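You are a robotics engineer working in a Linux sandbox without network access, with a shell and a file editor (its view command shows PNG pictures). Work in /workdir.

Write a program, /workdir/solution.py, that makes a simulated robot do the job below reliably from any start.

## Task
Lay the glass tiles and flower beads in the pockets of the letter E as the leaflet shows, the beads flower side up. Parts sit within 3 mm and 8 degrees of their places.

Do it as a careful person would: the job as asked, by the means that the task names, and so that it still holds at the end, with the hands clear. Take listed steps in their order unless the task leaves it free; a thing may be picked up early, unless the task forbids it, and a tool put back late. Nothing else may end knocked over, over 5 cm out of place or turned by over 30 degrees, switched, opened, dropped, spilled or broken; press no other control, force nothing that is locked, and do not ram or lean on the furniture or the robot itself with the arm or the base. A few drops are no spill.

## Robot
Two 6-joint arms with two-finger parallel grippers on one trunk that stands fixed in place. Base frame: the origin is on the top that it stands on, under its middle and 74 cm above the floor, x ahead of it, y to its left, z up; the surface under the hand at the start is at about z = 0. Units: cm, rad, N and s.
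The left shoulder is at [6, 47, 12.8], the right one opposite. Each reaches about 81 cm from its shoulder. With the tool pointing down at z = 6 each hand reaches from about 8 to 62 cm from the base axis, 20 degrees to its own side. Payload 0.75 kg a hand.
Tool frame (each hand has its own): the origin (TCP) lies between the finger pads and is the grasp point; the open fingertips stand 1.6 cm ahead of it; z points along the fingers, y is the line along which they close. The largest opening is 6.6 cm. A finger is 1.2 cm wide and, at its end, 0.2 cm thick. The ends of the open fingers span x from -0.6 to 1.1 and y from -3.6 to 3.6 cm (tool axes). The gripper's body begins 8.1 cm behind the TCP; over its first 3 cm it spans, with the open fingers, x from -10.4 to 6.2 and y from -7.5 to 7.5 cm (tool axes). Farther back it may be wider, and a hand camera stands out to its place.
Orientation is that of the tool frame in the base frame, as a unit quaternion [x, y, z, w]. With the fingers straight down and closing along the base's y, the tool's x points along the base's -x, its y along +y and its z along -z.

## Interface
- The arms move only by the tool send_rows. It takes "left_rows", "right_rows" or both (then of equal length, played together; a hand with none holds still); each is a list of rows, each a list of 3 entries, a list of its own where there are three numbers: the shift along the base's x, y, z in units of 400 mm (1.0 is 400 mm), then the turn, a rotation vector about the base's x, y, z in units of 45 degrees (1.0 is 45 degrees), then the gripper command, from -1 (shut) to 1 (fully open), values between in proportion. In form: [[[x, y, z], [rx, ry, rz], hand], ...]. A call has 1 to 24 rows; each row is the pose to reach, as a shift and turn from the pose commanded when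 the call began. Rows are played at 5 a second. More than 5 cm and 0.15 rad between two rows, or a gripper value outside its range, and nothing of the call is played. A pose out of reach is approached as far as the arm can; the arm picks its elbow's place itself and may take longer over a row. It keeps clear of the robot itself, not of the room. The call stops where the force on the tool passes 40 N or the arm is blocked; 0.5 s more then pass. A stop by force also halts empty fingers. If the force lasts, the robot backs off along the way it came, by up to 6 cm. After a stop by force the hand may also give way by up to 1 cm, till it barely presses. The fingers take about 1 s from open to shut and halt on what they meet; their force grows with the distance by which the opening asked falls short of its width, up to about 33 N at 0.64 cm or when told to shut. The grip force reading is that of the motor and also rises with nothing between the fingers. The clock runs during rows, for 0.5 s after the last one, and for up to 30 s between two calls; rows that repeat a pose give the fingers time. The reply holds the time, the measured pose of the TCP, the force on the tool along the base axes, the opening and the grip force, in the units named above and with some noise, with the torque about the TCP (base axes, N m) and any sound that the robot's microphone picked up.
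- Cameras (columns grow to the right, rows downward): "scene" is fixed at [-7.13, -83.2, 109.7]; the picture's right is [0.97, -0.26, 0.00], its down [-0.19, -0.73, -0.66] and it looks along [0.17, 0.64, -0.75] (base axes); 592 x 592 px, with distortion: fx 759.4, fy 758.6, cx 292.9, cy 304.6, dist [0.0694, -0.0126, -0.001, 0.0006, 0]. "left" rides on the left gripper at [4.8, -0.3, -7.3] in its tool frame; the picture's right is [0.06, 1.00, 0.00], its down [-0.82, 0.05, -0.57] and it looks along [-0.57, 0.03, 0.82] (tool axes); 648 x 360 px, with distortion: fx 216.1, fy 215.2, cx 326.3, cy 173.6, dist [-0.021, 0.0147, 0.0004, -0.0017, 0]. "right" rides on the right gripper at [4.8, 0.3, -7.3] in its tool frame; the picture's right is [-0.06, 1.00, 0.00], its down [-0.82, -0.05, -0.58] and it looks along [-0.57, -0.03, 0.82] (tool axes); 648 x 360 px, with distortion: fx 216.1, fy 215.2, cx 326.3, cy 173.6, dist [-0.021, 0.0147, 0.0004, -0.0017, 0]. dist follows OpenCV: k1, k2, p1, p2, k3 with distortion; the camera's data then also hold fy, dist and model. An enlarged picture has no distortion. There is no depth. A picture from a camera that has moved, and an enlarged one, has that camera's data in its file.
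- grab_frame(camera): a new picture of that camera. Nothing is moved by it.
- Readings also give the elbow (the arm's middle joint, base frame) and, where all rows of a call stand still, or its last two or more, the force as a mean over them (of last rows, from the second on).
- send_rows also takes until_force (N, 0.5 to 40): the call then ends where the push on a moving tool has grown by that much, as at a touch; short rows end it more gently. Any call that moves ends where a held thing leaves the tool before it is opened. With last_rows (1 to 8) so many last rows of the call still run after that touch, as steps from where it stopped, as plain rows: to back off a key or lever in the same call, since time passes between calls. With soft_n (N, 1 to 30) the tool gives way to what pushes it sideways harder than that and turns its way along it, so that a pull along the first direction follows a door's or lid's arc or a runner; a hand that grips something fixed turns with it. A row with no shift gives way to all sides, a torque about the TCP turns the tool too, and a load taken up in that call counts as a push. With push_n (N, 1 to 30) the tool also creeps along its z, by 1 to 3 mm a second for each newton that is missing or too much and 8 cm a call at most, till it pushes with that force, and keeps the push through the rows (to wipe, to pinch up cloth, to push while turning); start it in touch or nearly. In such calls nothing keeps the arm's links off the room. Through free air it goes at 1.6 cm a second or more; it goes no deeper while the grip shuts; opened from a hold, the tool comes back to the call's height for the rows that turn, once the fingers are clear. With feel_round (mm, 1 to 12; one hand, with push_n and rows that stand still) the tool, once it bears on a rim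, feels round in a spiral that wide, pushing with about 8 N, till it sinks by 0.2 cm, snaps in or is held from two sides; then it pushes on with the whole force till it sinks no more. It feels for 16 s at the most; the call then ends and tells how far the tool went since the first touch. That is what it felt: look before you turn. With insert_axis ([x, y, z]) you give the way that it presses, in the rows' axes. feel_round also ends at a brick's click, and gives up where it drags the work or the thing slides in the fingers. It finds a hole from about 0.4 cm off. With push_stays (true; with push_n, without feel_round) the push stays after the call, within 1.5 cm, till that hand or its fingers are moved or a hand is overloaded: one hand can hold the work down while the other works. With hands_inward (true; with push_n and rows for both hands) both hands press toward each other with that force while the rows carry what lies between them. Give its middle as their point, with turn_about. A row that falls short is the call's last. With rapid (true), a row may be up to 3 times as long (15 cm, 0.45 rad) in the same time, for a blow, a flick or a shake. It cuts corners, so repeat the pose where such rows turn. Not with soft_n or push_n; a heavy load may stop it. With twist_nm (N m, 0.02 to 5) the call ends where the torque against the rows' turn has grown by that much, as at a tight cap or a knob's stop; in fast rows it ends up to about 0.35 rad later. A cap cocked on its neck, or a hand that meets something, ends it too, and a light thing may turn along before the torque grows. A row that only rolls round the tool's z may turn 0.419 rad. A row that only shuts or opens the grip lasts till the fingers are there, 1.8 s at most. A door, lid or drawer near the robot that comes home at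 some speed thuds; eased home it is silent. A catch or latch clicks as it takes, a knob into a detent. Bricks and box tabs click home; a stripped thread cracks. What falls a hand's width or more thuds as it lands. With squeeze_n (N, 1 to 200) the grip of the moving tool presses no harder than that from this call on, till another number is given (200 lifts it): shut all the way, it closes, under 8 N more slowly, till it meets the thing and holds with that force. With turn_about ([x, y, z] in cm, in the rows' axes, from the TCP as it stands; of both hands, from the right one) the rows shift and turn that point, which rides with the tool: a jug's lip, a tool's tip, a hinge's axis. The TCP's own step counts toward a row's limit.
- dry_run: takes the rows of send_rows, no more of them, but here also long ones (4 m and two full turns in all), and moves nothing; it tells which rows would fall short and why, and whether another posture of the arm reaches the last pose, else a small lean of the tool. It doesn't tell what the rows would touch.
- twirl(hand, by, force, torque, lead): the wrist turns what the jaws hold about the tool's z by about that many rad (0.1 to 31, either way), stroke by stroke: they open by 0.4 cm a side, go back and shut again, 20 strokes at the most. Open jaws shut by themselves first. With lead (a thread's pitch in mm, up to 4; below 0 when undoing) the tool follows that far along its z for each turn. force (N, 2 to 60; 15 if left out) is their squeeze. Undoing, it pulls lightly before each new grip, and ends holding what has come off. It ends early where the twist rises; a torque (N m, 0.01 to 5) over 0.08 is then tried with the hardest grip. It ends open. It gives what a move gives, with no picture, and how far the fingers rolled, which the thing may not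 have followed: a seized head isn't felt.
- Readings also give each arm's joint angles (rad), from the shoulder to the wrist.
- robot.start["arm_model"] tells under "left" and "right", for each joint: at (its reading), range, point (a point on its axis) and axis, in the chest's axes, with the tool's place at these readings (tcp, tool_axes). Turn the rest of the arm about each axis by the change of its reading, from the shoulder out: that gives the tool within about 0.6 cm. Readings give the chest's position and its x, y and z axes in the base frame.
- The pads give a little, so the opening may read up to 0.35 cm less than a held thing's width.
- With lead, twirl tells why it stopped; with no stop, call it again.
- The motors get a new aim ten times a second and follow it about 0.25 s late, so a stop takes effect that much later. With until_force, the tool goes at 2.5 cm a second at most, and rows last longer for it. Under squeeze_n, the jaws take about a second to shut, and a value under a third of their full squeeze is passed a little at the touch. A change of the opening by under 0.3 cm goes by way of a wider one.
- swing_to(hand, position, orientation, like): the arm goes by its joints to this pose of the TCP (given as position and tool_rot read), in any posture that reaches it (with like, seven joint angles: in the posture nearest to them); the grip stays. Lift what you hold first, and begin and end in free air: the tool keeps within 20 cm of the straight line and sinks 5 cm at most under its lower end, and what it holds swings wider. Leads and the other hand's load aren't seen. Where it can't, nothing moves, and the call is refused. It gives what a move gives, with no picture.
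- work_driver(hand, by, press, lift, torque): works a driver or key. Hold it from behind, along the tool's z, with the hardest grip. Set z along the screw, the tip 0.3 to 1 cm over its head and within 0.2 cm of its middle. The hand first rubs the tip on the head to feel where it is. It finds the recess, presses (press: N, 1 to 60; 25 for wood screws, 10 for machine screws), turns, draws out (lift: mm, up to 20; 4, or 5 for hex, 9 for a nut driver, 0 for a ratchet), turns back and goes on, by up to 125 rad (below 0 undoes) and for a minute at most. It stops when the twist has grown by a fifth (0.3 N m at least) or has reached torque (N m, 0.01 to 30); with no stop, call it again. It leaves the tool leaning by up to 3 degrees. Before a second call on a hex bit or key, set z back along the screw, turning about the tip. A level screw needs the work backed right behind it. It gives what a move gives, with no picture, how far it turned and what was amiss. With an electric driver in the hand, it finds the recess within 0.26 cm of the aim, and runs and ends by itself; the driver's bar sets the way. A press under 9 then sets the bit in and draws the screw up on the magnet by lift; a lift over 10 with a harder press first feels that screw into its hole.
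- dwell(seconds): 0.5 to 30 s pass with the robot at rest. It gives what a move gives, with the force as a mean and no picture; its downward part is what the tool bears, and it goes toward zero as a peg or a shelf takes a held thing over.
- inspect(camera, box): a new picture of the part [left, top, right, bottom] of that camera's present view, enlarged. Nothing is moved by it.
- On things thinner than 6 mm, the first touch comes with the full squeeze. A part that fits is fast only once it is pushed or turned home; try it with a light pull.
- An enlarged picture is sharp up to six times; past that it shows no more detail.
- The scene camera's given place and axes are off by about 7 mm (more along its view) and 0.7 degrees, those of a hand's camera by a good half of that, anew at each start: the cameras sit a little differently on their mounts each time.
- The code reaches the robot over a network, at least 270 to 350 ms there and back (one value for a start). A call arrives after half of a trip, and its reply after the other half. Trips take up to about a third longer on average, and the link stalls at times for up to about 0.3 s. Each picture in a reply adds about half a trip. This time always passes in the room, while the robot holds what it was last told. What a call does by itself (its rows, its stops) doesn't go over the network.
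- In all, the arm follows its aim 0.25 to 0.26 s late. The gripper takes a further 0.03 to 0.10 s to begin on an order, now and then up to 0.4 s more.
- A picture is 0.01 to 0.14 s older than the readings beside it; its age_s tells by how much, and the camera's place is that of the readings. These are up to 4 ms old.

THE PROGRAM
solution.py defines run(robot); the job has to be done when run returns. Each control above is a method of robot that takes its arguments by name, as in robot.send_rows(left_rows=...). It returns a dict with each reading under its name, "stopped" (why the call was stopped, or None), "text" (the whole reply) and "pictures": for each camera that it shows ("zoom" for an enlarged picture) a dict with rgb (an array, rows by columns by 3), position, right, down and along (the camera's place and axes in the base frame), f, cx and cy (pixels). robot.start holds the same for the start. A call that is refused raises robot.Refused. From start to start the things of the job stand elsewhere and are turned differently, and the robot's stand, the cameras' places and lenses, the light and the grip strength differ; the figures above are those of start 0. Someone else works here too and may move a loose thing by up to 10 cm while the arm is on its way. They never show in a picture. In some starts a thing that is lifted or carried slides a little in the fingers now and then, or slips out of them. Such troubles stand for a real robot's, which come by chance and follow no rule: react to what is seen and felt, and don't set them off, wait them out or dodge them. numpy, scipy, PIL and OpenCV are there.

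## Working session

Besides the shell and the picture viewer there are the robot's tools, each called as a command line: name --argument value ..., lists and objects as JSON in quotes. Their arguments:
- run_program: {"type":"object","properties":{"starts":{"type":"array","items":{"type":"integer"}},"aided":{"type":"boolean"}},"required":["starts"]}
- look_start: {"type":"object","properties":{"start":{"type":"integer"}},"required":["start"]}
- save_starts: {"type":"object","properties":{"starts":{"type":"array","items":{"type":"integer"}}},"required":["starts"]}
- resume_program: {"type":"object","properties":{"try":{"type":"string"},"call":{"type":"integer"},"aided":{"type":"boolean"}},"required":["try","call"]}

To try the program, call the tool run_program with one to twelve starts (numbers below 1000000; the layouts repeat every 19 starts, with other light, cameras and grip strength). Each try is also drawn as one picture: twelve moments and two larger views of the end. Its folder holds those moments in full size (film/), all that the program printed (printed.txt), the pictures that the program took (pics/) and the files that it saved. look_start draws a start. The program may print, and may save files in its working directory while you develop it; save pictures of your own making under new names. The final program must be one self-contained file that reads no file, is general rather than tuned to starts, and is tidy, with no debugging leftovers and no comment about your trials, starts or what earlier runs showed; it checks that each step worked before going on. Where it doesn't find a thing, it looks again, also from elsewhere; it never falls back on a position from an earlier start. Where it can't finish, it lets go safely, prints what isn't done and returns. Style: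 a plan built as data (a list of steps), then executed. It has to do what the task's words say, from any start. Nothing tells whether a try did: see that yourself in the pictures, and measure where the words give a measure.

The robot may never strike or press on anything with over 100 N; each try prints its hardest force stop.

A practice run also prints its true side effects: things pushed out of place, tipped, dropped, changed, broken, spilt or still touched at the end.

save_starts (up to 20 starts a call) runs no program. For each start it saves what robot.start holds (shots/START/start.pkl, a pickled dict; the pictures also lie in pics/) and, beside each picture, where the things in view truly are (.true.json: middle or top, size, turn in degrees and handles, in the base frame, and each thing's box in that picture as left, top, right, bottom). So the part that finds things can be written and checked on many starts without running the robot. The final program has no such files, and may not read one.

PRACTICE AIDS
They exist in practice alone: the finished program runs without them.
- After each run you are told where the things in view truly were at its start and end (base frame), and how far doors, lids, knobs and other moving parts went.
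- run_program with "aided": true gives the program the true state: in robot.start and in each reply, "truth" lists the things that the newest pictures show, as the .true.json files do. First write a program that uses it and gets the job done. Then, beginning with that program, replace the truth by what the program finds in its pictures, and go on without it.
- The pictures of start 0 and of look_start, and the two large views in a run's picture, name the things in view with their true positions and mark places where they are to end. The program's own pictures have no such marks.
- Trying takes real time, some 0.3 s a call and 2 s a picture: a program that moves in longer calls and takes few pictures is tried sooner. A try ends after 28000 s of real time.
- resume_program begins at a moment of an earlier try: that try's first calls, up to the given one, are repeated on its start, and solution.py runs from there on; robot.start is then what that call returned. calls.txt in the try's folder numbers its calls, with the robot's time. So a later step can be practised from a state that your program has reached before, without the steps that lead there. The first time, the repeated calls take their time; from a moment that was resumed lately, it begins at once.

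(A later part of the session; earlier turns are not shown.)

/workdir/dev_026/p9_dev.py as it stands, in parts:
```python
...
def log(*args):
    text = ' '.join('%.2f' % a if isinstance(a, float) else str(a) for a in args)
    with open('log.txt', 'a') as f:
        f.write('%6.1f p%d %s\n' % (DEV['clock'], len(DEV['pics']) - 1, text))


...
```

View /workdir/runs/031_start567901/film.png

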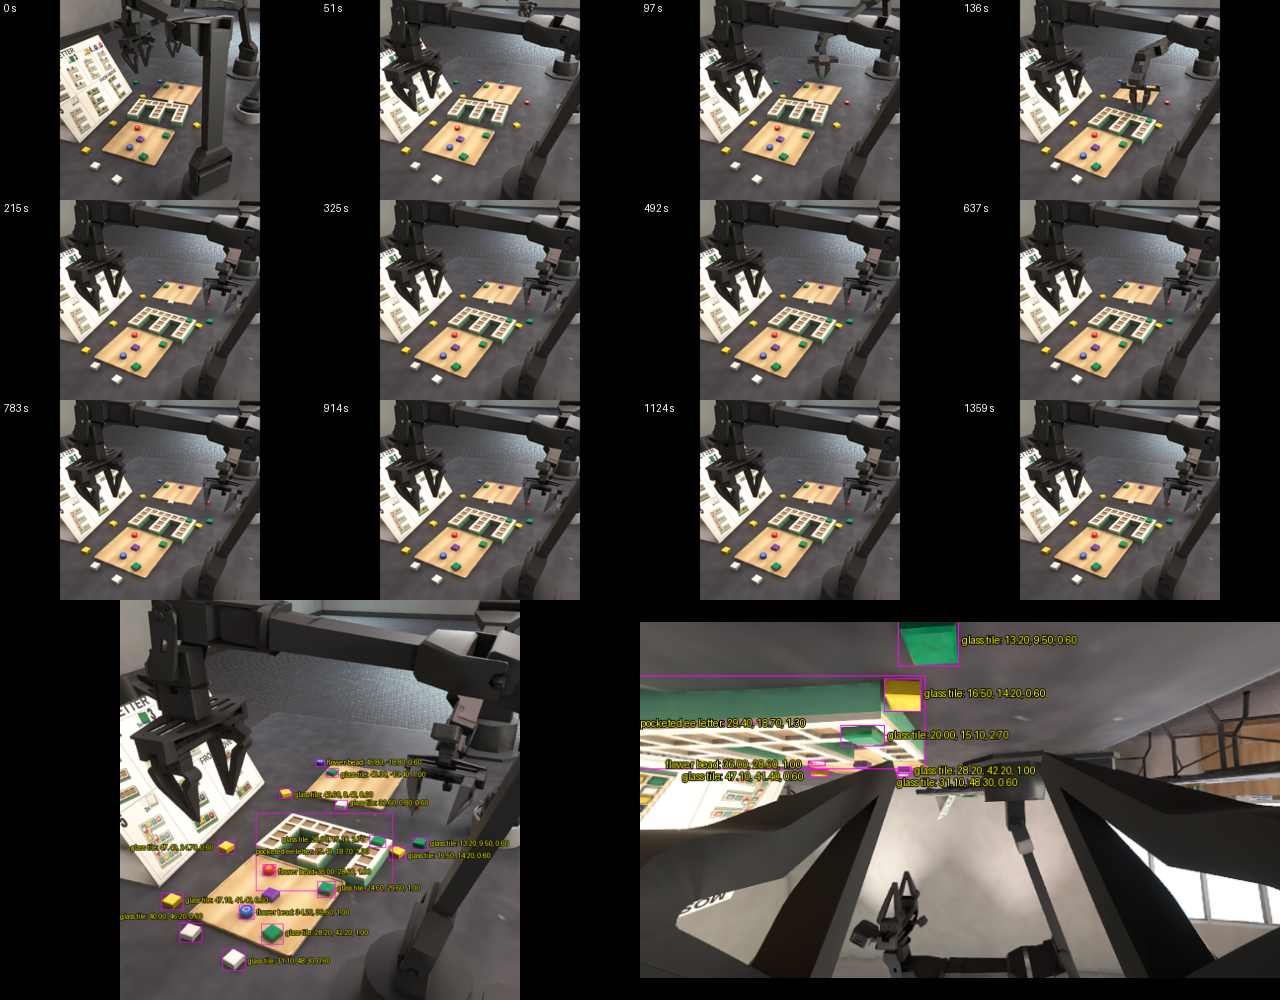

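```bash
cd /workdir && awk '$1>114 && $1<175' runs/031_start567901/log.txt | grep "step\|went\|shut\|grip miss\|dry\|no route" | cut -c1-330 | head -48; cat > dev/t_sag.py <<'EOF'
import glob,re,numpy as np
np.set_printoptions(precision=1,suppress=True,linewidth=200)
num=lambda s:[float(x) for x in re.findall(r'-?\d+\.?\d*(?:e-?\d+)?',s)]
W=[];G=[]
for d in sorted(glob.glob('/workdir/runs/0[1-3]*')):
    if int(d.split('/')[-1][:3])<19: continue
    try: L=open(d+'/log.txt').read().splitlines()
    except: continue
    out=None
    for i,l in enumerate(L):
        if ' went ' in l:
            b=re.findall(r'\[(.*?)\]',l); p,r=num(b[0]),num(b[1]); W.append(p+r)
        if ' pick ' in l: out=num(re.findall(r'\[(.*?)\]',l)[1])
        if ' shut ' in l and out:
            h=[x for x in L[i:i+5] if ' held ' in x]
            G.append((d.split('/')[-1],l.split()[1],out[0],out[4],num(re.findall(r'\[(.*?)\]',h[0])[0]) if h else [99]*6))
W=np.array(W)
for a in range(10,70,5):
    m=(W[:,0]>=a)&(W[:,0]<a+5)&(W[:,2]<13)
    if m.sum(): print(a,m.sum(),'below (mm) pct 0,1,50,90,99,100',np.percentile(W[m,7],[0,1,50,90,99,100]))
for a in range(10,70,5):
    z=np.array([g[4][2] for g in G if a<=g[2]<a+5])
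    if len(z): print(a,len(z),'held z',np.percentile(z,[0,5,50,95,100]))
for g in G:
    if abs(g[4][2])>2.5: print(g)
EOF
python3 dev/t_sag.py
```

```text
 114.2 p22    step [-1.08 -1.91 -6.99]  
 118.6 p23    went right [60.16  0.6   8.    0.    0.38] 9 [ 4.17 -3.07 20.5 ]
 122.4 p24    went right [61.8   0.6   3.03  0.69  0.38] 7 [ -0.64  -0.9  -12.97]
 124.4 p25    step [1.8  1.52 1.39] turn 
 125.7 p25    step [ 2.73 -0.31  1.85]  
 126.9 p25    step [-0.5  -2.36  1.63]  
 126.9 p26   grip miss [ 0.3   2.45 -0.96]
 129.2 p26   shut 2.11 [-4.55  0.   -4.83 -0.   21.52 -0.  ]
 130.8 p26    step [-3.96 -2.15 -7.39]  
 135.7 p27    went right [62.06  1.26  5.55  0.42  0.38] 14 [-1.88  0.86 18.35]
 142.7 p29    went right [56.58  1.12 20.    0.    0.38] 7 [-3.06 -2.24 10.58]
 150.6 p30    went right [54.44  1.44  5.29  0.05  0.51] 8 [ 2.21  3.03 -0.48]
 156.6 p32    went right [56.81  1.45  2.86  0.07  0.94] 15 [-1.79 -2.25 -9.  ]
 158.0 p32    step [-3.84  1.38  0.09] turn 
 159.2 p32    step [-2.28 -1.65 -3.67]  touch
 160.5 p32    step [-1.71 -2.05 -4.38]  touch
 163.5 p32    step [ 4.53 -2.8  -3.91]  
 163.5 p32 dry right hand would fall short: row 1, 2 (row 1: the arm can't take that pose from this posture; short by 2.4 cm and 0.087 rad; another posture of the arm reaches the last pose)
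 163.5 p32 dry right hand would fall short: row 1, 2 (row 1: the arm can't take that pose from this posture; short by 2.4 cm and 0.087 rad; another posture of the arm reaches the last pose)
 163.5 p32 dry right hand would fall short: row 1, 2, 3 (row 1: the arm can't take that pose from this posture; short by 2.2 cm and 0.087 rad; another posture of the arm reaches the last pose)
 163.5 p32    no route right [49.85  0.78  8.    0.    0.  ]
 163.5 p32 dry right hand would fall short: row 1, 2 (row 1: the arm can't take that pose from this posture; short by 2.4 cm and 0.087 rad; another posture of the arm reaches the last pose)
 163.5 p32 dry right hand would fall short: row 1, 2 (row 1: the arm can't take that pose from this posture; short by 2.4 cm and 0.087 rad; another posture of the arm reaches the last pose)
 163.5 p32 dry right hand would fall short: row 1, 2, 3 (row 1: the arm can't take that pose from this posture; short by 2.2 cm and 0.087 rad; another posture of the arm reaches the last pose)
 163.5 p32    no route right [47.93  0.78  8.    0.    0.26]
 163.5 p32 dry right hand would fall short: row 1, 2 (row 1: the arm can't take that pose from this posture; short by 2.4 cm and 0.087 rad; another posture of the arm reaches the last pose)
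 163.5 p32 dry right hand would fall short: row 1, 2 (row 1: the arm can't take that pose from this posture; short by 2.4 cm and 0.087 rad; another posture of the arm reaches the last pose)
 163.5 p32 dry right hand would fall short: row 1, 2, 3 (row 1: the arm can't take that pose from this posture; short by 2.2 cm and 0.087 rad; another posture of the arm reaches the last pose)
 163.5 p32    no route right [49.72  0.79  8.    0.49  0.  ]
 163.5 p32 dry right hand would fall short: row 1, 2 (row 1: the arm can't take that pose from this posture; short by 2.4 cm and 0.087 rad; another posture of the arm reaches the last pose)
 163.5 p32 dry right hand would fall short: row 1, 2 (row 1: the arm can't take that pose from this posture; short by 2.4 cm and 0.087 rad; another posture of the arm reaches the last pose)
 163.5 p32 dry right hand would fall short: row 1, 2, 3 (row 1: the arm can't take that pose from this posture; short by 2.2 cm and 0.087 rad; another posture of the arm reaches the last pose)
 163.5 p32    no route right [49.67  0.77  8.   -0.49  0.  ]
 163.5 p32 dry right hand would fall short: row 1, 2 (row 1: the arm can't take that pose from this posture; short by 2.4 cm and 0.087 rad; another posture of the arm reaches the last pose)
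 163.5 p32 dry right hand would fall short: row 1, 2 (row 1: the arm can't take that pose from this posture; short by 2.4 cm and 0.087 rad; another posture of the arm reaches the last pose)
 163.5 p32 dry right hand would fall short: row 1, 2, 3 (row 1: the arm can't take that pose from this posture; short by 2.2 cm and 0.087 rad; another posture of the arm reaches the last pose)
 163.5 p32    no route right [48.85  0.78 13.    0.    0.  ]
 163.5 p32 dry right hand would fall short: row 1, 2 (row 1: the arm can't take that pose from this posture; short by 2.4 cm and 0.087 rad; another posture of the arm reaches the last pose)
 163.5 p32 dry right hand would fall short: row 1, 2 (row 1: the arm can't take that pose from this posture; short by 2.4 cm and 0.087 rad; another posture of the arm reaches the last pose)
 163.5 p32 dry right hand would fall short: row 1, 2, 3 (row 1: the arm can't take that pose from this posture; short by 2.2 cm and 0.087 rad; another posture of the arm reaches the last pose)
 163.5 p32    no route right [46.95  0.78  8.    0.    0.38]
 163.5 p32 dry right hand would fall short: row 1, 2, 3 (row 1: the arm can't take that pose from this posture; short by 2.2 cm and 0.087 rad; another posture of the arm reaches the last pose)
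 163.5 p32 dry right hand would fall short: row 1, 2, 3 (row 1: the arm can't take that pose from this posture; short by 2.2 cm and 0.087 rad; another posture of the arm reaches the last pose)
 163.5 p32 dry right hand would fall short: row 1, 2, 3 (row 1: the arm can't take that pose from this posture; short by 2.2 cm and 0.087 rad; another posture of the arm reaches the last pose)
 163.5 p32    no route right [45.67  0.78  8.    0.    0.52]
 163.5 p32 dry right hand would fall short: row 1, 2 (row 1: the arm can't take that pose from this posture; short by 2.4 cm and 0.087 rad; another posture of the arm reaches the last pose)
 163.5 p32 dry right hand would fall short: row 1, 2 (row 1: the arm can't take that pose from this posture; short by 2.4 cm and 0.087 rad; another posture of the arm reaches the last pose)
 163.5 p32 dry right hand would fall short: row 1, 2, 3 (row 1: the arm can't take that pose from this posture; short by 2.2 cm and 0.087 rad; another posture of the arm reaches the last pose)
10 35 below (mm) pct 0,1,50,90,99,100 [-7.  -6.8 -3.  -1.9 -1.  -0.8]
15 157 below (mm) pct 0,1,50,90,99,100 [-17.4 -13.6  -3.9  -1.8  -0.1   2.3]
20 259 below (mm) pct 0,1,50,90,99,100 [-23.6 -18.5  -4.5  -2.    0.9   2.2]
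25 256 below (mm) pct 0,1,50,90,99,100 [-17.  -14.   -4.7  -2.2   0.7   1.9]
30 472 below (mm) pct 0,1,50,90,99,100 [-17.1 -14.   -4.5  -0.3   2.1   3.5]
35 486 below (mm) pct 0,1,50,90,99,100 [-18.  -11.1  -3.8   1.6   4.3   5.2]
40 610 below (mm) pct 0,1,50,90,99,100 [-11.9 -10.2  -2.3   2.4   4.5   6.7]
45 833 below (mm) pct 0,1,50,90,99,100 [-14.3 -11.   -1.7   3.3   6.3  10.6]
50 1089 below (mm) pct 0,1,50,90,99,100 [-15.7 -12.8  -1.1   4.7   8.2  15.9]
55 727 below (mm) pct 0,1,50,90,99,100 [-15.4 -13.9  -2.4   5.7   9.4  17.2]
60 277 below (mm) pct 0,1,50,90,99,100 [-13.9 -13.1  -2.3   7.2  12.7  20.5]
65 14 below (mm) pct 0,1,50,90,99,100 [-12.4 -12.2  -8.1   4.2   5.8   5.9]
10 34 held z [-0.2 -0.1  0.4  0.7  1.9]
15 63 held z [-0.6 -0.3  0.3  0.7  1.1]
20 106 held z [-0.6 -0.3  0.3  1.   2.3]
25 119 held z [-0.5 -0.3  0.2  1.1  2.3]
30 154 held z [-0.9 -0.4  0.1  0.9  1.4]
35 151 held z [-1.4 -0.7  0.1  0.8  2.9]
40 134 held z [-1.3 -0.7 -0.1  0.4  0.7]
45 150 held z [-1.7 -0.9 -0.1  0.5  1.5]
50 91 held z [-2.7 -1.7 -0.2  0.4  1.6]
55 59 held z [-4.  -3.4 -0.4  0.8  2.3]
60 34 held z [-6.8 -3.3 -0.6 35.4 99. ]
65 3 held z [-3.  -3.  -3.   0.1  0.4]
('019_start32', 'p168', 61.11, 0.38, [-0.55, 0.06, -3.1, -0.18, 0.27, 0.12])
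('019_start33', 'p74', 59.46, 0.21, [-0.47, -0.04, -2.58, -0.07, 0.89, 0.04])
('019_start33', 'p184', 55.25, 0.0, [-0.11, 0.08, -3.32, 0.1, 0.3, -0.09])
('023_start31', 'p13', 35.98, 0.0, [-0.54, 0.13, 2.85, 0.09, 10.73, 0.27])
('023_start46', 'p82', 55.54, 0.0, [-0.16, 0.06, -2.9, 0.07, -0.05, -0.34])
('023_start51', 'p162', 59.36, 0.21, [-0.61, 0.07, -2.85, -0.03, 0.12, -0.29])
('023_start52', 'p77', 59.26, 0.21, [-0.29, -0.11, -3.36, -0.45, 0.04, 0.16])
('023_start59', 'p23', 65.99, 0.56, [-5.47, -0.01, -2.95, -0.01, 27.78, 1.13])
('024_start1007', 'p51', 61.3, 0.21, [-1.33, 0.1, -2.56, -0.04, -0.34, 0.01])
('024_start1014', 'p92', 62.57, 0.38, [-0.47, -0.0, -3.53, 0.02, 0.02, -0.03])
('026_start52', 'p118', 56.22, 0.0, [-0.51, -0.09, -3.57, 0.36, 0.86, -0.2])
('029_start70002', 'p150', 55.77, 0.21, [-0.48, 0.05, -2.76, -0.3, 0.18, 0.18])
('029_start70003', 'p69', 62.39, 0.38, [-0.25, 0.04, -2.59, 0.06, -0.24, 0.51])
('029_start70004', 'p147', 58.97, 0.21, [-0.83, -0.04, -4.02, -0.15, -0.26, -0.32])
('029_start70007', 'p145', 55.64, 0.0, [-0.21, -0.12, -2.84, 0.01, -0.57, -0.26])
('029_start70011', 'p90', 53.58, 0.21, [-0.5, -0.06, -2.58, 0.29, -0.01, -0.08])
('030_start123457', 'p137', 56.19, 0.0, [-0.74, -0.06, -3.43, -0.23, 0.14, 0.75])
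('030_start70013', 'p100', 52.48, 0.0, [0.38, 0.01, -2.72, 0.02, -1.52, -0.12])
('030_start70015', 'p64', 61.29, 0.21, [99, 99, 99, 99, 99, 99])
('031_start567901', 'p26', 61.8, 0.38, [-0.73, -0.14, -6.82, -0.08, 0.33, 0.79])
('031_start70015', 'p63', 61.28, 0.21, [99, 99, 99, 99, 99, 99])
('031_start70017', 'p26', 65.99, 0.56, [-5.29, -0.01, -3.03, -0.05, 26.32, 1.19])
```

```bash
cd /workdir && head -30 dev/t_band.py | cut -c1-220; cat dev/probe_fr.py | cut -c1-200; awk '$1>255 && $1<285' runs/031_start70015/log.txt | grep "step\|went\|shut\|grip miss\|pick" | cut -c1-150; grep -n "shut\|grip miss" runs/031_start70015/log.txt | head -12
```

```text
exec(open('/workdir/dev/t_seat.py').read().split("def test(")[0])
def deg(T): return untwist(T)*[10,10,10,57.3,57.3,57.3]
src=open('/workdir/dev/p3_models.py').read(); src=src[src.index('def letter_edges'):src.index('def looked_at')]
VAR={'band':src,
 'both':src.replace("edges = np.vstack([LETTER_EDGES[facing < 0], band[::2]])","edges = np.vstack([LETTER_EDGES[facing < 0], band[::2], band[1::2] + [0, 0, 0.55, 0, 0, 0]])"),
}
def one(c):
    run,k,p,bad=c; out=[]
    if run not in CACHE: CACHE[run]=runpics(run)
    if k>=len(CACHE[run][0]): return [np.nan]*(5*len(VAR))
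    e,pic=getpic(*CACHE[run],k); shape=shape_of(COLOURS[p]); hidden=pic.mask(pic.fingers,2)
    for v in VAR.values():
        exec(v,globals())
        fit=fit_letter(pic,inv(pic.pose)@e['letter'],0.5,pic.mask(pic.fingers,3),e['filled'])
        seat=fit.pose@seat_in_letter(p)
        fine, model, turning = max(1.0, 0.03 * pic.f / norm(seat[:3, 3])), shape.sunk.edges, not shape.round
        sigma = (0.1, 0.1, 0.03, 0.005, 0.005, 0.05 if turning else 1e-4)
        f=max((fit_edges(pic, start, model, sigma, (2, 2, 2), 0.02, hidden=hidden) for start in nearby(seat, (0.15, 0.15, 0, 0), (0.07, 0.07, 1, 0.04))[0]),key=lambda f:f.score)
        out+=[fit.found,fit.share,f.score,*deg(inv(seat)@f.pose)[:2]]
    return out
if __name__=='__main__':
    C=sum([cases(r) for r in sys.argv[1:]],[])
    with Pool() as P: R=np.array(P.map(one,C,8))
    R=R.reshape(len(C),-1,5); ok=R[:,0,1]>0.5
    for j,n in enumerate(VAR):
        r=R[ok,j]; print(n,'share',np.quantile(r[:,1],[0,.01,.05,.25,.5]),'score',np.quantile(r[:,2],[0,.01,.05,.5]),'off',np.quantile(np.abs(r[:,3:]).max(1),[.5,.9,.97,.99,1]))
    for c,r in zip(C,R):
        if np.abs(r[:,3:]).max()>1.3: print(c,r.ravel())
def real_run(robot):
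    job = Job(robot); rng = np.random.default_rng(1); data = []
    real = robot.send_rows
    class R:
        start, Refused, dry_run = robot.start, robot.Refused, robot.dry_run
        @staticmethod
        def send_rows(**k):
            r = real(**k); side = list(k)[0].split('_')[0]
            data.append((side, k[side + '_rows'], {n: r[side + '_' + n] for n in ('position', 'tool_rot', 'joint angles', 'ft_force')}, tag[0]))
            return r
    tag = ['move']
    for arm in job.arms:
        arm.robot = R
        arm.sweep(REST)
    for arm, (out, bearing, turn, lean) in zip(job.arms, ((47, 1.0, 0.7, 0), (55, 1.1, -0.9, 0.2))):
        tag[0] = 'move'
        arm.sweep([out, bearing * arm.sign, 14, turn, lean]); arm.sweep([out, bearing * arm.sign, 7, turn, lean])
        home = arm.joints(arm.aim()); band = arm.dead_band(arm.aim()); cur = home.copy()
        def play(qs):
            base, b2 = arm.aim(), arm.forward(cur)
            aims = []
            for q in qs:
                T = arm.forward(q)
                aims.append(pose(T[:3, :3] @ b2[:3, :3].T @ base[:3, :3], base[:3, 3] + T[:3, 3] - b2[:3, 3]))
            arm.send(aims); cur[:] = qs[-1]
        for style in ('ramp3', 'ramp8', 'ramp20', 'degauss1', 'degauss2'):
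            tag[0] = style
            for k in range(18):
                goal = home + rng.choice([-1, 1], 6) * band + rng.normal(size=6) * 0.005
                if style.startswith('ramp'):
                    n = int(style[4:]); play([cur + (goal - cur) * s for s in np.arange(1, n + 1) / n] + [goal])
                else:
                    hold = int(style[-1]); n = 22 // hold
                    play([goal + (-1) ** i * (band * 1.5 + 0.002) * (1 - i / n) for i in range(n) for _ in range(hold)] + [goal])
        tag[0] = 'move'
        arm.sweep([30, 1.0 * arm.sign, 22, 0, 0]); arm.sweep(REST)
    pickle.dump((dict((k, v) for k, v in robot.start.items() if k != 'pictures'), data), open('fr.pkl', 'wb'))
 256.1 p61    step [-0.48 -1.58  3.07]  
 257.4 p61    step [-0.15 -1.48  3.57]  
 258.6 p61    step [-0.16 -0.97  1.47]  
 258.6 p62   grip miss [ 0.44  0.95 -1.31]
 260.5 p62    step [-0.44  0.51 -1.68]  
 261.7 p62    step [-0.13 -0.58  0.43]  
 261.7 p63   grip miss [ 0.13  0.68 -0.65]
 264.1 p63   shut 0.00 [-0.58 -0.   -6.08  0.   11.57 -0.  ]
 265.8 p63    step [ 0.03  3.3  -4.69]  
 268.4 p63    step [-0.34  1.24  1.3 ]  
 275.8 p63    went left [25.  0. 24.  0.  0.] 25 [-4.28  0.61 -1.47]
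 279.9 p63    went right [32.98  1.58 10.    0.    0.  ] 13 [ 0.38  0.66 -1.62]
 283.7 p64    went right [32.45  1.59  6.5   1.19  0.26] 9 [-0.48 -1.98 -6.47]
83:  86.5 p14   grip miss [-0.79 -0.31 -1.59]
87:  88.3 p15   grip miss [-0.25  0.05 -0.97]
88:  90.2 p15   shut 2.08 [ 0.26  0.   -5.23  0.    0.07  0.  ]
136: 122.8 p27   grip miss [-0.23  0.21 -0.2 ]
137: 124.8 p27   shut 2.08 [-1.11 -0.   -6.43  0.   10.71  0.  ]
192: 165.2 p40   grip miss [ 0.53 -0.22  0.53]
193: 167.6 p40   shut 2.08 [  1.61  -0.    -7.07   0.   -12.03  -0.  ]
238: 203.9 p51   grip miss [-0.42  0.96 -0.61]
239: 205.7 p51   shut 2.08 [  2.87   0.    -6.35   0.   -32.5   -0.  ]
288: 258.6 p62   grip miss [ 0.44  0.95 -1.31]
293: 261.7 p63   grip miss [ 0.13  0.68 -0.65]
294: 264.1 p63   shut 0.00 [-0.58 -0.   -6.08  0.   11.57 -0.  ]
```

```bash
cd /workdir && wc -l dev/p*.py && cat dev/p0_head.py && cat dev/p4_arm.py
```

```text
    14 dev/p0_head.py
    76 dev/p1_geom.py
   145 dev/p2_vision.py
   125 dev/p3_models.py
   309 dev/p3b_parts.py
   231 dev/p4_arm.py
   257 dev/p5_table.py
   673 dev/p6_job.py
    44 dev/p9_dev.py
    37 dev/probe_fr.py
    13 dev/probe_mount.py
    25 dev/probe_sh.py
    34 dev/probe_sh2.py
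  1983 total
"""Lay the tiles and flower beads into the pockets of the letter E.

Lengths are in cm, angles in rad, and poses are 4 x 4 matrices.
"""
from collections import namedtuple
from functools import lru_cache, partial
from itertools import product

import cv2
import numpy as np
from numpy.linalg import inv, norm
from scipy.optimize import least_squares, linear_sum_assignment
from scipy.spatial.transform import Rotation



# ------------------------------------------------------------------ the arms

UPPER_ARM, FOREARM, HAND, ELBOW_BEND = 30.59, 30.0, 19.97, 0.196
JOINT_LOW = np.array([-2.9, -1.7, ELBOW_BEND + 0.3, -2.9, 0.3, -2.9])
JOINT_HIGH = np.array([2.9, 1.19, 3.05, 2.9, 2.15, 2.9])
VIEW_ERRORS = np.array([0.08, 0.08, 0.05, 0.003, 0.003, 0.008])
USUAL_ERRORS = np.array([0.014, 0.008, 0.008, 0.025, 0.025, 0.07, 0.1, 0.1, 0.1, 0.006, 0.006, 0.006])
WIDEST, SHUT = 6.6, 0.0
WHOLE_BOX, WIDE_BOX = [0, 0, 648, 360], [114, 0, 534, 233]
CLOSE_BOX, AHEAD_BOX = [204, 60, 444, 193], [204, 12, 444, 145]


class Trouble(Exception):
    """Something did not go as planned, and the step has to be taken afresh."""


def between(a, b, longest):
    """Evenly spaced poses after a, up to b."""
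    move, turn = b[:3, 3] - a[:3, 3], rotvec(b[:3, :3] @ a[:3, :3].T)
    count = int(max(norm(move) / longest, norm(turn) / 0.148)) + 1
    return [pose(Rotation.from_rotvec(turn * s).as_matrix() @ a[:3, :3], a[:3, 3] + move * s)
            for s in np.arange(1, count + 1) / count]


class Arm:
    """One arm. Poses are those of the tip frame, corrected by the arm's calibration."""

    def __init__(self, robot, side):
        self.robot, self.side, self.sign = robot, side, 1 if side == 'right' else -1
        self.reading = robot.start
        model, chest = robot.start['arm_model'][side], np.array(robot.start['chest position'])
        self.shoulder = chest + model['point'][1]
        tool = pose(Rotation.from_matrix(np.transpose(model['tool_axes'])).as_matrix(), chest + model['tcp'])
        self.tip_in_camera = self.tip_as_given = inv(Picture(robot.start['pictures'][side]).pose) @ tool @ TIP
        self.errors, self.views, self.letter = np.zeros(12), [], None
        self.slack = np.zeros(6)
        self.aimed_axes = tool[:3, :3]
        self.opening = self.width = WIDEST

    # kinematics

    def forward(self, q):
        waist, upper, fore = rot_z(self.sign * q[0]), q[1] + ELBOW_BEND, q[1] + q[2]
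        R = waist @ rot_y(fore) @ rot_z(self.sign * q[3]) @ rot_y(q[4]) @ rot_z(self.sign * q[5])
        wrist = UPPER_ARM * rot_y(upper)[:, 2] + FOREARM * rot_y(fore)[:, 2]
        return pose(R, self.shoulder + waist @ wrist + HAND * R[:, 2])

    def joints(self, tool):
        x, y, z = wrist = tool[:3, 3] - HAND * tool[:3, 2] - self.shoulder
        waist = np.arctan2(y, x)
        elbow = np.arccos(np.clip((wrist @ wrist - UPPER_ARM ** 2 - FOREARM ** 2) / (2 * UPPER_ARM * FOREARM), -1, 1))
        upper = np.arctan2(np.hypot(x, y), z) - np.arctan2(FOREARM * np.sin(elbow), UPPER_ARM + FOREARM * np.cos(elbow))
        M = (rot_z(waist) @ rot_y(upper + elbow)).T @ tool[:3, :3]
        return np.array([self.sign * waist, upper - ELBOW_BEND, elbow + ELBOW_BEND, self.sign * np.arctan2(M[1, 2], M[0, 2]),
                         np.arccos(np.clip(M[2, 2], -1, 1)), self.sign * np.arctan2(M[2, 1], -M[2, 0])])

    def tip_from(self, tool, errors=None):
        """Where the fingertips truly are when the tool is read at this pose."""
        errors = self.errors if errors is None else errors
        q = self.joints(tool)
        return self.forward(q + errors[:6]) @ inv(self.forward(q)) @ tool @ TIP @ twist(errors[6:])

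    def tool_for(self, tip):
        tool = tip @ inv(TIP)
        for _ in range(3):
            tool = tip @ inv(self.tip_from(tool)) @ tool
        return tool

    def strain(self, tip):
        """How awkward a pose is: it grows as the arm stretches and the wrist rolls. Out of reach it is infinite."""
        q = self.joints(tip @ inv(TIP)) - self.errors[:6]
        if np.any((q < JOINT_LOW) | (q > JOINT_HIGH)):
            return np.inf
        return 4 * max(0, JOINT_LOW[2] + 0.35 - q[2]) + 0.15 * q[5] ** 2 + 0.3 * q[3] ** 2

    def polar(self, tip):
        """A pose as distance and bearing from the shoulder, height, turn from that bearing, and lean."""
        x, y = (tip[:3, 3] - self.shoulder)[:2]
        axis = rot_z(-yaw_of(tip)) @ tip[:3, 2]
        bearing = np.arctan2(y, x)
        return np.array([np.hypot(x, y), bearing, tip[2, 3], wrap(yaw_of(tip) - bearing), np.arctan2(axis[0], -axis[2])])

    def from_polar(self, out, bearing, z, turn, lean):
        return pointing([*self.shoulder[:2] + out * rot_z(bearing)[:2, 0], z], bearing + turn, lean)

    # readings

    def tool(self):
        return pose(Rotation.from_quat(self.reading[self.side + '_tool_rot']).as_matrix(),
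                    self.reading[self.side + '_position'])

    def tip(self):
        return self.tip_from(self.tool())

    def holding(self):
        return self.opening == SHUT and self.width > 0.8

    def look(self, box):
        """An enlarged picture from the hand's camera."""
        pic = self.placed(Picture(self.robot.inspect(camera=self.side, box=box)['pictures']['zoom']))
        keep(pic, self)  # DEV
        return pic

    def placed(self, pic):
        """A picture just taken, with its camera and the fingers placed by the arm's reading and calibration."""
        pic.pose = self.tip() @ inv(self.tip_in_camera)
        pic.fingers = [carry(self.tip_in_camera, body) for body in finger_bodies(self.width)]
        return pic

    # motion

    def dead_band(self, tool):
        """How far each joint trails its aim because of friction."""
        out = norm((tool[:3, 3] - self.shoulder)[:2])
        return np.array([2.2, 0.3 * out, 7.0, 2.5, 3.0, 2.0]) / 1000

    def aim(self):
        return pose(self.aimed_axes, self.forward(self.joints(self.tool()) + self.slack)[:3, 3])

    def rows(self, base, aims):
        grip, rows, last = 2 * self.opening / WIDEST - 1, [], np.zeros(3)
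        for T in aims:
            turn = rotvec(T[:3, :3] @ base[:3, :3].T)
            last = turn if norm(turn - last) < np.pi else turn * (1 - 2 * np.pi / norm(turn))
            rows.append([((T[:3, 3] - base[:3, 3]) / 40).tolist(), (last / (np.pi / 4)).tolist(), grip])
        return {self.side + '_rows': rows}

    def can_follow(self, tips):
        """Whether the robot can pass these poses without meeting itself."""
        picks = np.unique(np.linspace(0, len(tips) - 1, 24).round().astype(int))
        try:
            reply = self.robot.dry_run(**self.rows(self.aim(), [self.tool_for(tips[k]) for k in picks]))
        except self.robot.Refused:
            return False
        if 'every row is in reach' not in reply['text']: log('dry', reply['text'][:300])  # DEV
        return 'every row is in reach' in reply['text']

    def send(self, aims, touching=False):
        """Play tool poses, and keep track of where in its dead band each joint stands."""
        before, last, slack = self.joints(self.tool()), self.aim(), self.slack
        first, loaded = self.joints(last), self.holding() and self.width < 2.6
        self.reading = self.robot.send_rows(**self.rows(last, aims))
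        self.width = self.reading[self.side + '_grip_width']
        DEV['clock'] = self.reading['clock']  # DEV
        band = self.dead_band(self.tool()) + 0.03 * touching
        if np.abs(self.joints(aims[-1]) - first).max() < 0.15:
            slack = np.clip(slack + self.joints(aims[-1]) - first - (self.joints(self.tool()) - before), -band, band)
        else:
            for a, b in zip([last] + aims, aims):
                slack = np.clip(slack + self.joints(b) - self.joints(a), -band, band)
        self.slack, self.aimed_axes = slack, aims[-1][:3, :3]
        short = np.abs(untwist(inv(aims[-1]) @ self.tool()) / [3, 3, 3, 0.09, 0.09, 0.09]).max() > 1
        stopped = self.reading['stopped']
        if short or stopped:
            log('SHORT', untwist(inv(aims[-1]) @ self.tool()), stopped, self.reading['text'][:300])  # DEV
            if not stopped:
                self.reading = self.robot.send_rows(**self.rows(aims[-1], aims[-2::-1] + [last]))
            self.aimed_axes, self.slack = self.tool()[:3, :3], np.zeros(6)
            raise Trouble(stopped or 'the hand did not get where it was sent')
        if loaded and not self.holding():
            raise Trouble('the part has slipped out')

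    def step(self, tip, turn=False, touching=False):
        """A short straight move; without turn the hand keeps the axes that it was last told."""
        start, goal = self.aim(), self.tool_for(tip)
        now = self.joints(self.tool())
        axes = goal[:3, :3] @ self.tool()[:3, :3].T @ start[:3, :3] if turn else start[:3, :3]
        band, aim, wanted = self.dead_band(goal), pose(axes, goal[:3, 3]), (goal @ TIP)[:3, 3]
        bias = now + self.slack - self.joints(start)
        miss = (self.forward(now) @ TIP)[:3, 3] - (self.tool() @ TIP)[:3, 3]
        trials = []
        for _ in range(40):
            asked = self.joints(aim) + bias
            short = wanted + miss - (self.forward(np.clip(now, asked - band, asked + band)) @ TIP)[:3, 3]
            trials.append((norm(short), aim))
            aim = pose(axes, np.clip(aim[:3, 3] + 0.8 * short, goal[:3, 3] - 2, goal[:3, 3] + 2))
        aim = min(trials, key=lambda trial: trial[0])[1]
        aims = between(start, aim, 1.5)[:23]
        self.send(aims + aims[-1:], touching)
        log('   step', (tip[:3, 3] - self.tip()[:3, 3]) * 10, 'turn' * bool(turn), 'touch' * bool(touching))  # DEV

    def settle(self, tip, across, up, tries):
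        """Step until the fingertips are this near to their place."""
        for _ in range(tries):
            miss = tip[:3, 3] - self.tip()[:3, 3]
            if norm(miss[:2]) < across and abs(miss[2]) < up:
                break
            self.step(tip)

    def follow(self, tips):
        """Move along a chain of tip poses."""
        aims = [self.tool_for(tip) for tip in tips + tips[-1:]]
        while aims:
            rows = [self.aim()]
            while aims and len(rows) < 22 and norm(rotvec(rows[-1][:3, :3] @ rows[0][:3, :3].T)) < 2.4:
                rows += between(rows[-1], aims.pop(0), 4.9)
            self.send(rows[1:25])

    def sweep(self, goal):
        """Swing straight to a polar pose, high above the table."""
        start = self.polar(self.tip())
        self.follow([self.from_polar(*start + share * (goal - start)) for share in np.linspace(0.1, 1, 10)])

    def grip(self, opening):
        """Open or shut the fingers. The arm is aimed at where it stands, so that it neither creeps nor presses."""
        self.opening = opening
        self.send([pose(self.aimed_axes, self.tool()[:3, 3])] * 2, touching=True)

    def still_holding(self):
        """Read the fingers afresh."""
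        self.width = self.robot.dwell(seconds=0.5)[self.side + '_grip_width']
        return self.holding()


def fit_errors(arms, letter):
    """Fit the arms' errors to their views of the letter. Gives the letter's pose, or None if the views disagree."""
    def misses(x):
        back, errors = inv(flat(x[0], x[1], LETTER_TOP, x[2])), x[3:].reshape(len(arms), -1)
        offs = [untwist(back @ arm.tip_from(tool, own) @ inv(arm.tip_in_camera) @ seen)
                for arm, own in zip(arms, errors) for tool, seen in arm.views]
        return np.r_[(offs / VIEW_ERRORS).ravel(), (errors / USUAL_ERRORS).ravel()]
    first = np.r_[letter[:2, 3], yaw_of(letter), np.ravel([arm.errors for arm in arms])]
    best = least_squares(misses, first, x_scale=np.r_[1, 1, 0.1, np.tile(USUAL_ERRORS, len(arms))])
    log('calibrate', len(arms), best.x[:3], best.x[3:].reshape(len(arms), -1)[:, :6].ravel() * 1000, np.abs(best.fun).max())  # DEV
    if np.abs(best.fun).max() > 6:
        return None
    for arm, own in zip(arms, best.x[3:].reshape(len(arms), -1)):
        arm.errors = own
    return flat(best.x[0], best.x[1], LETTER_TOP, best.x[2])
```

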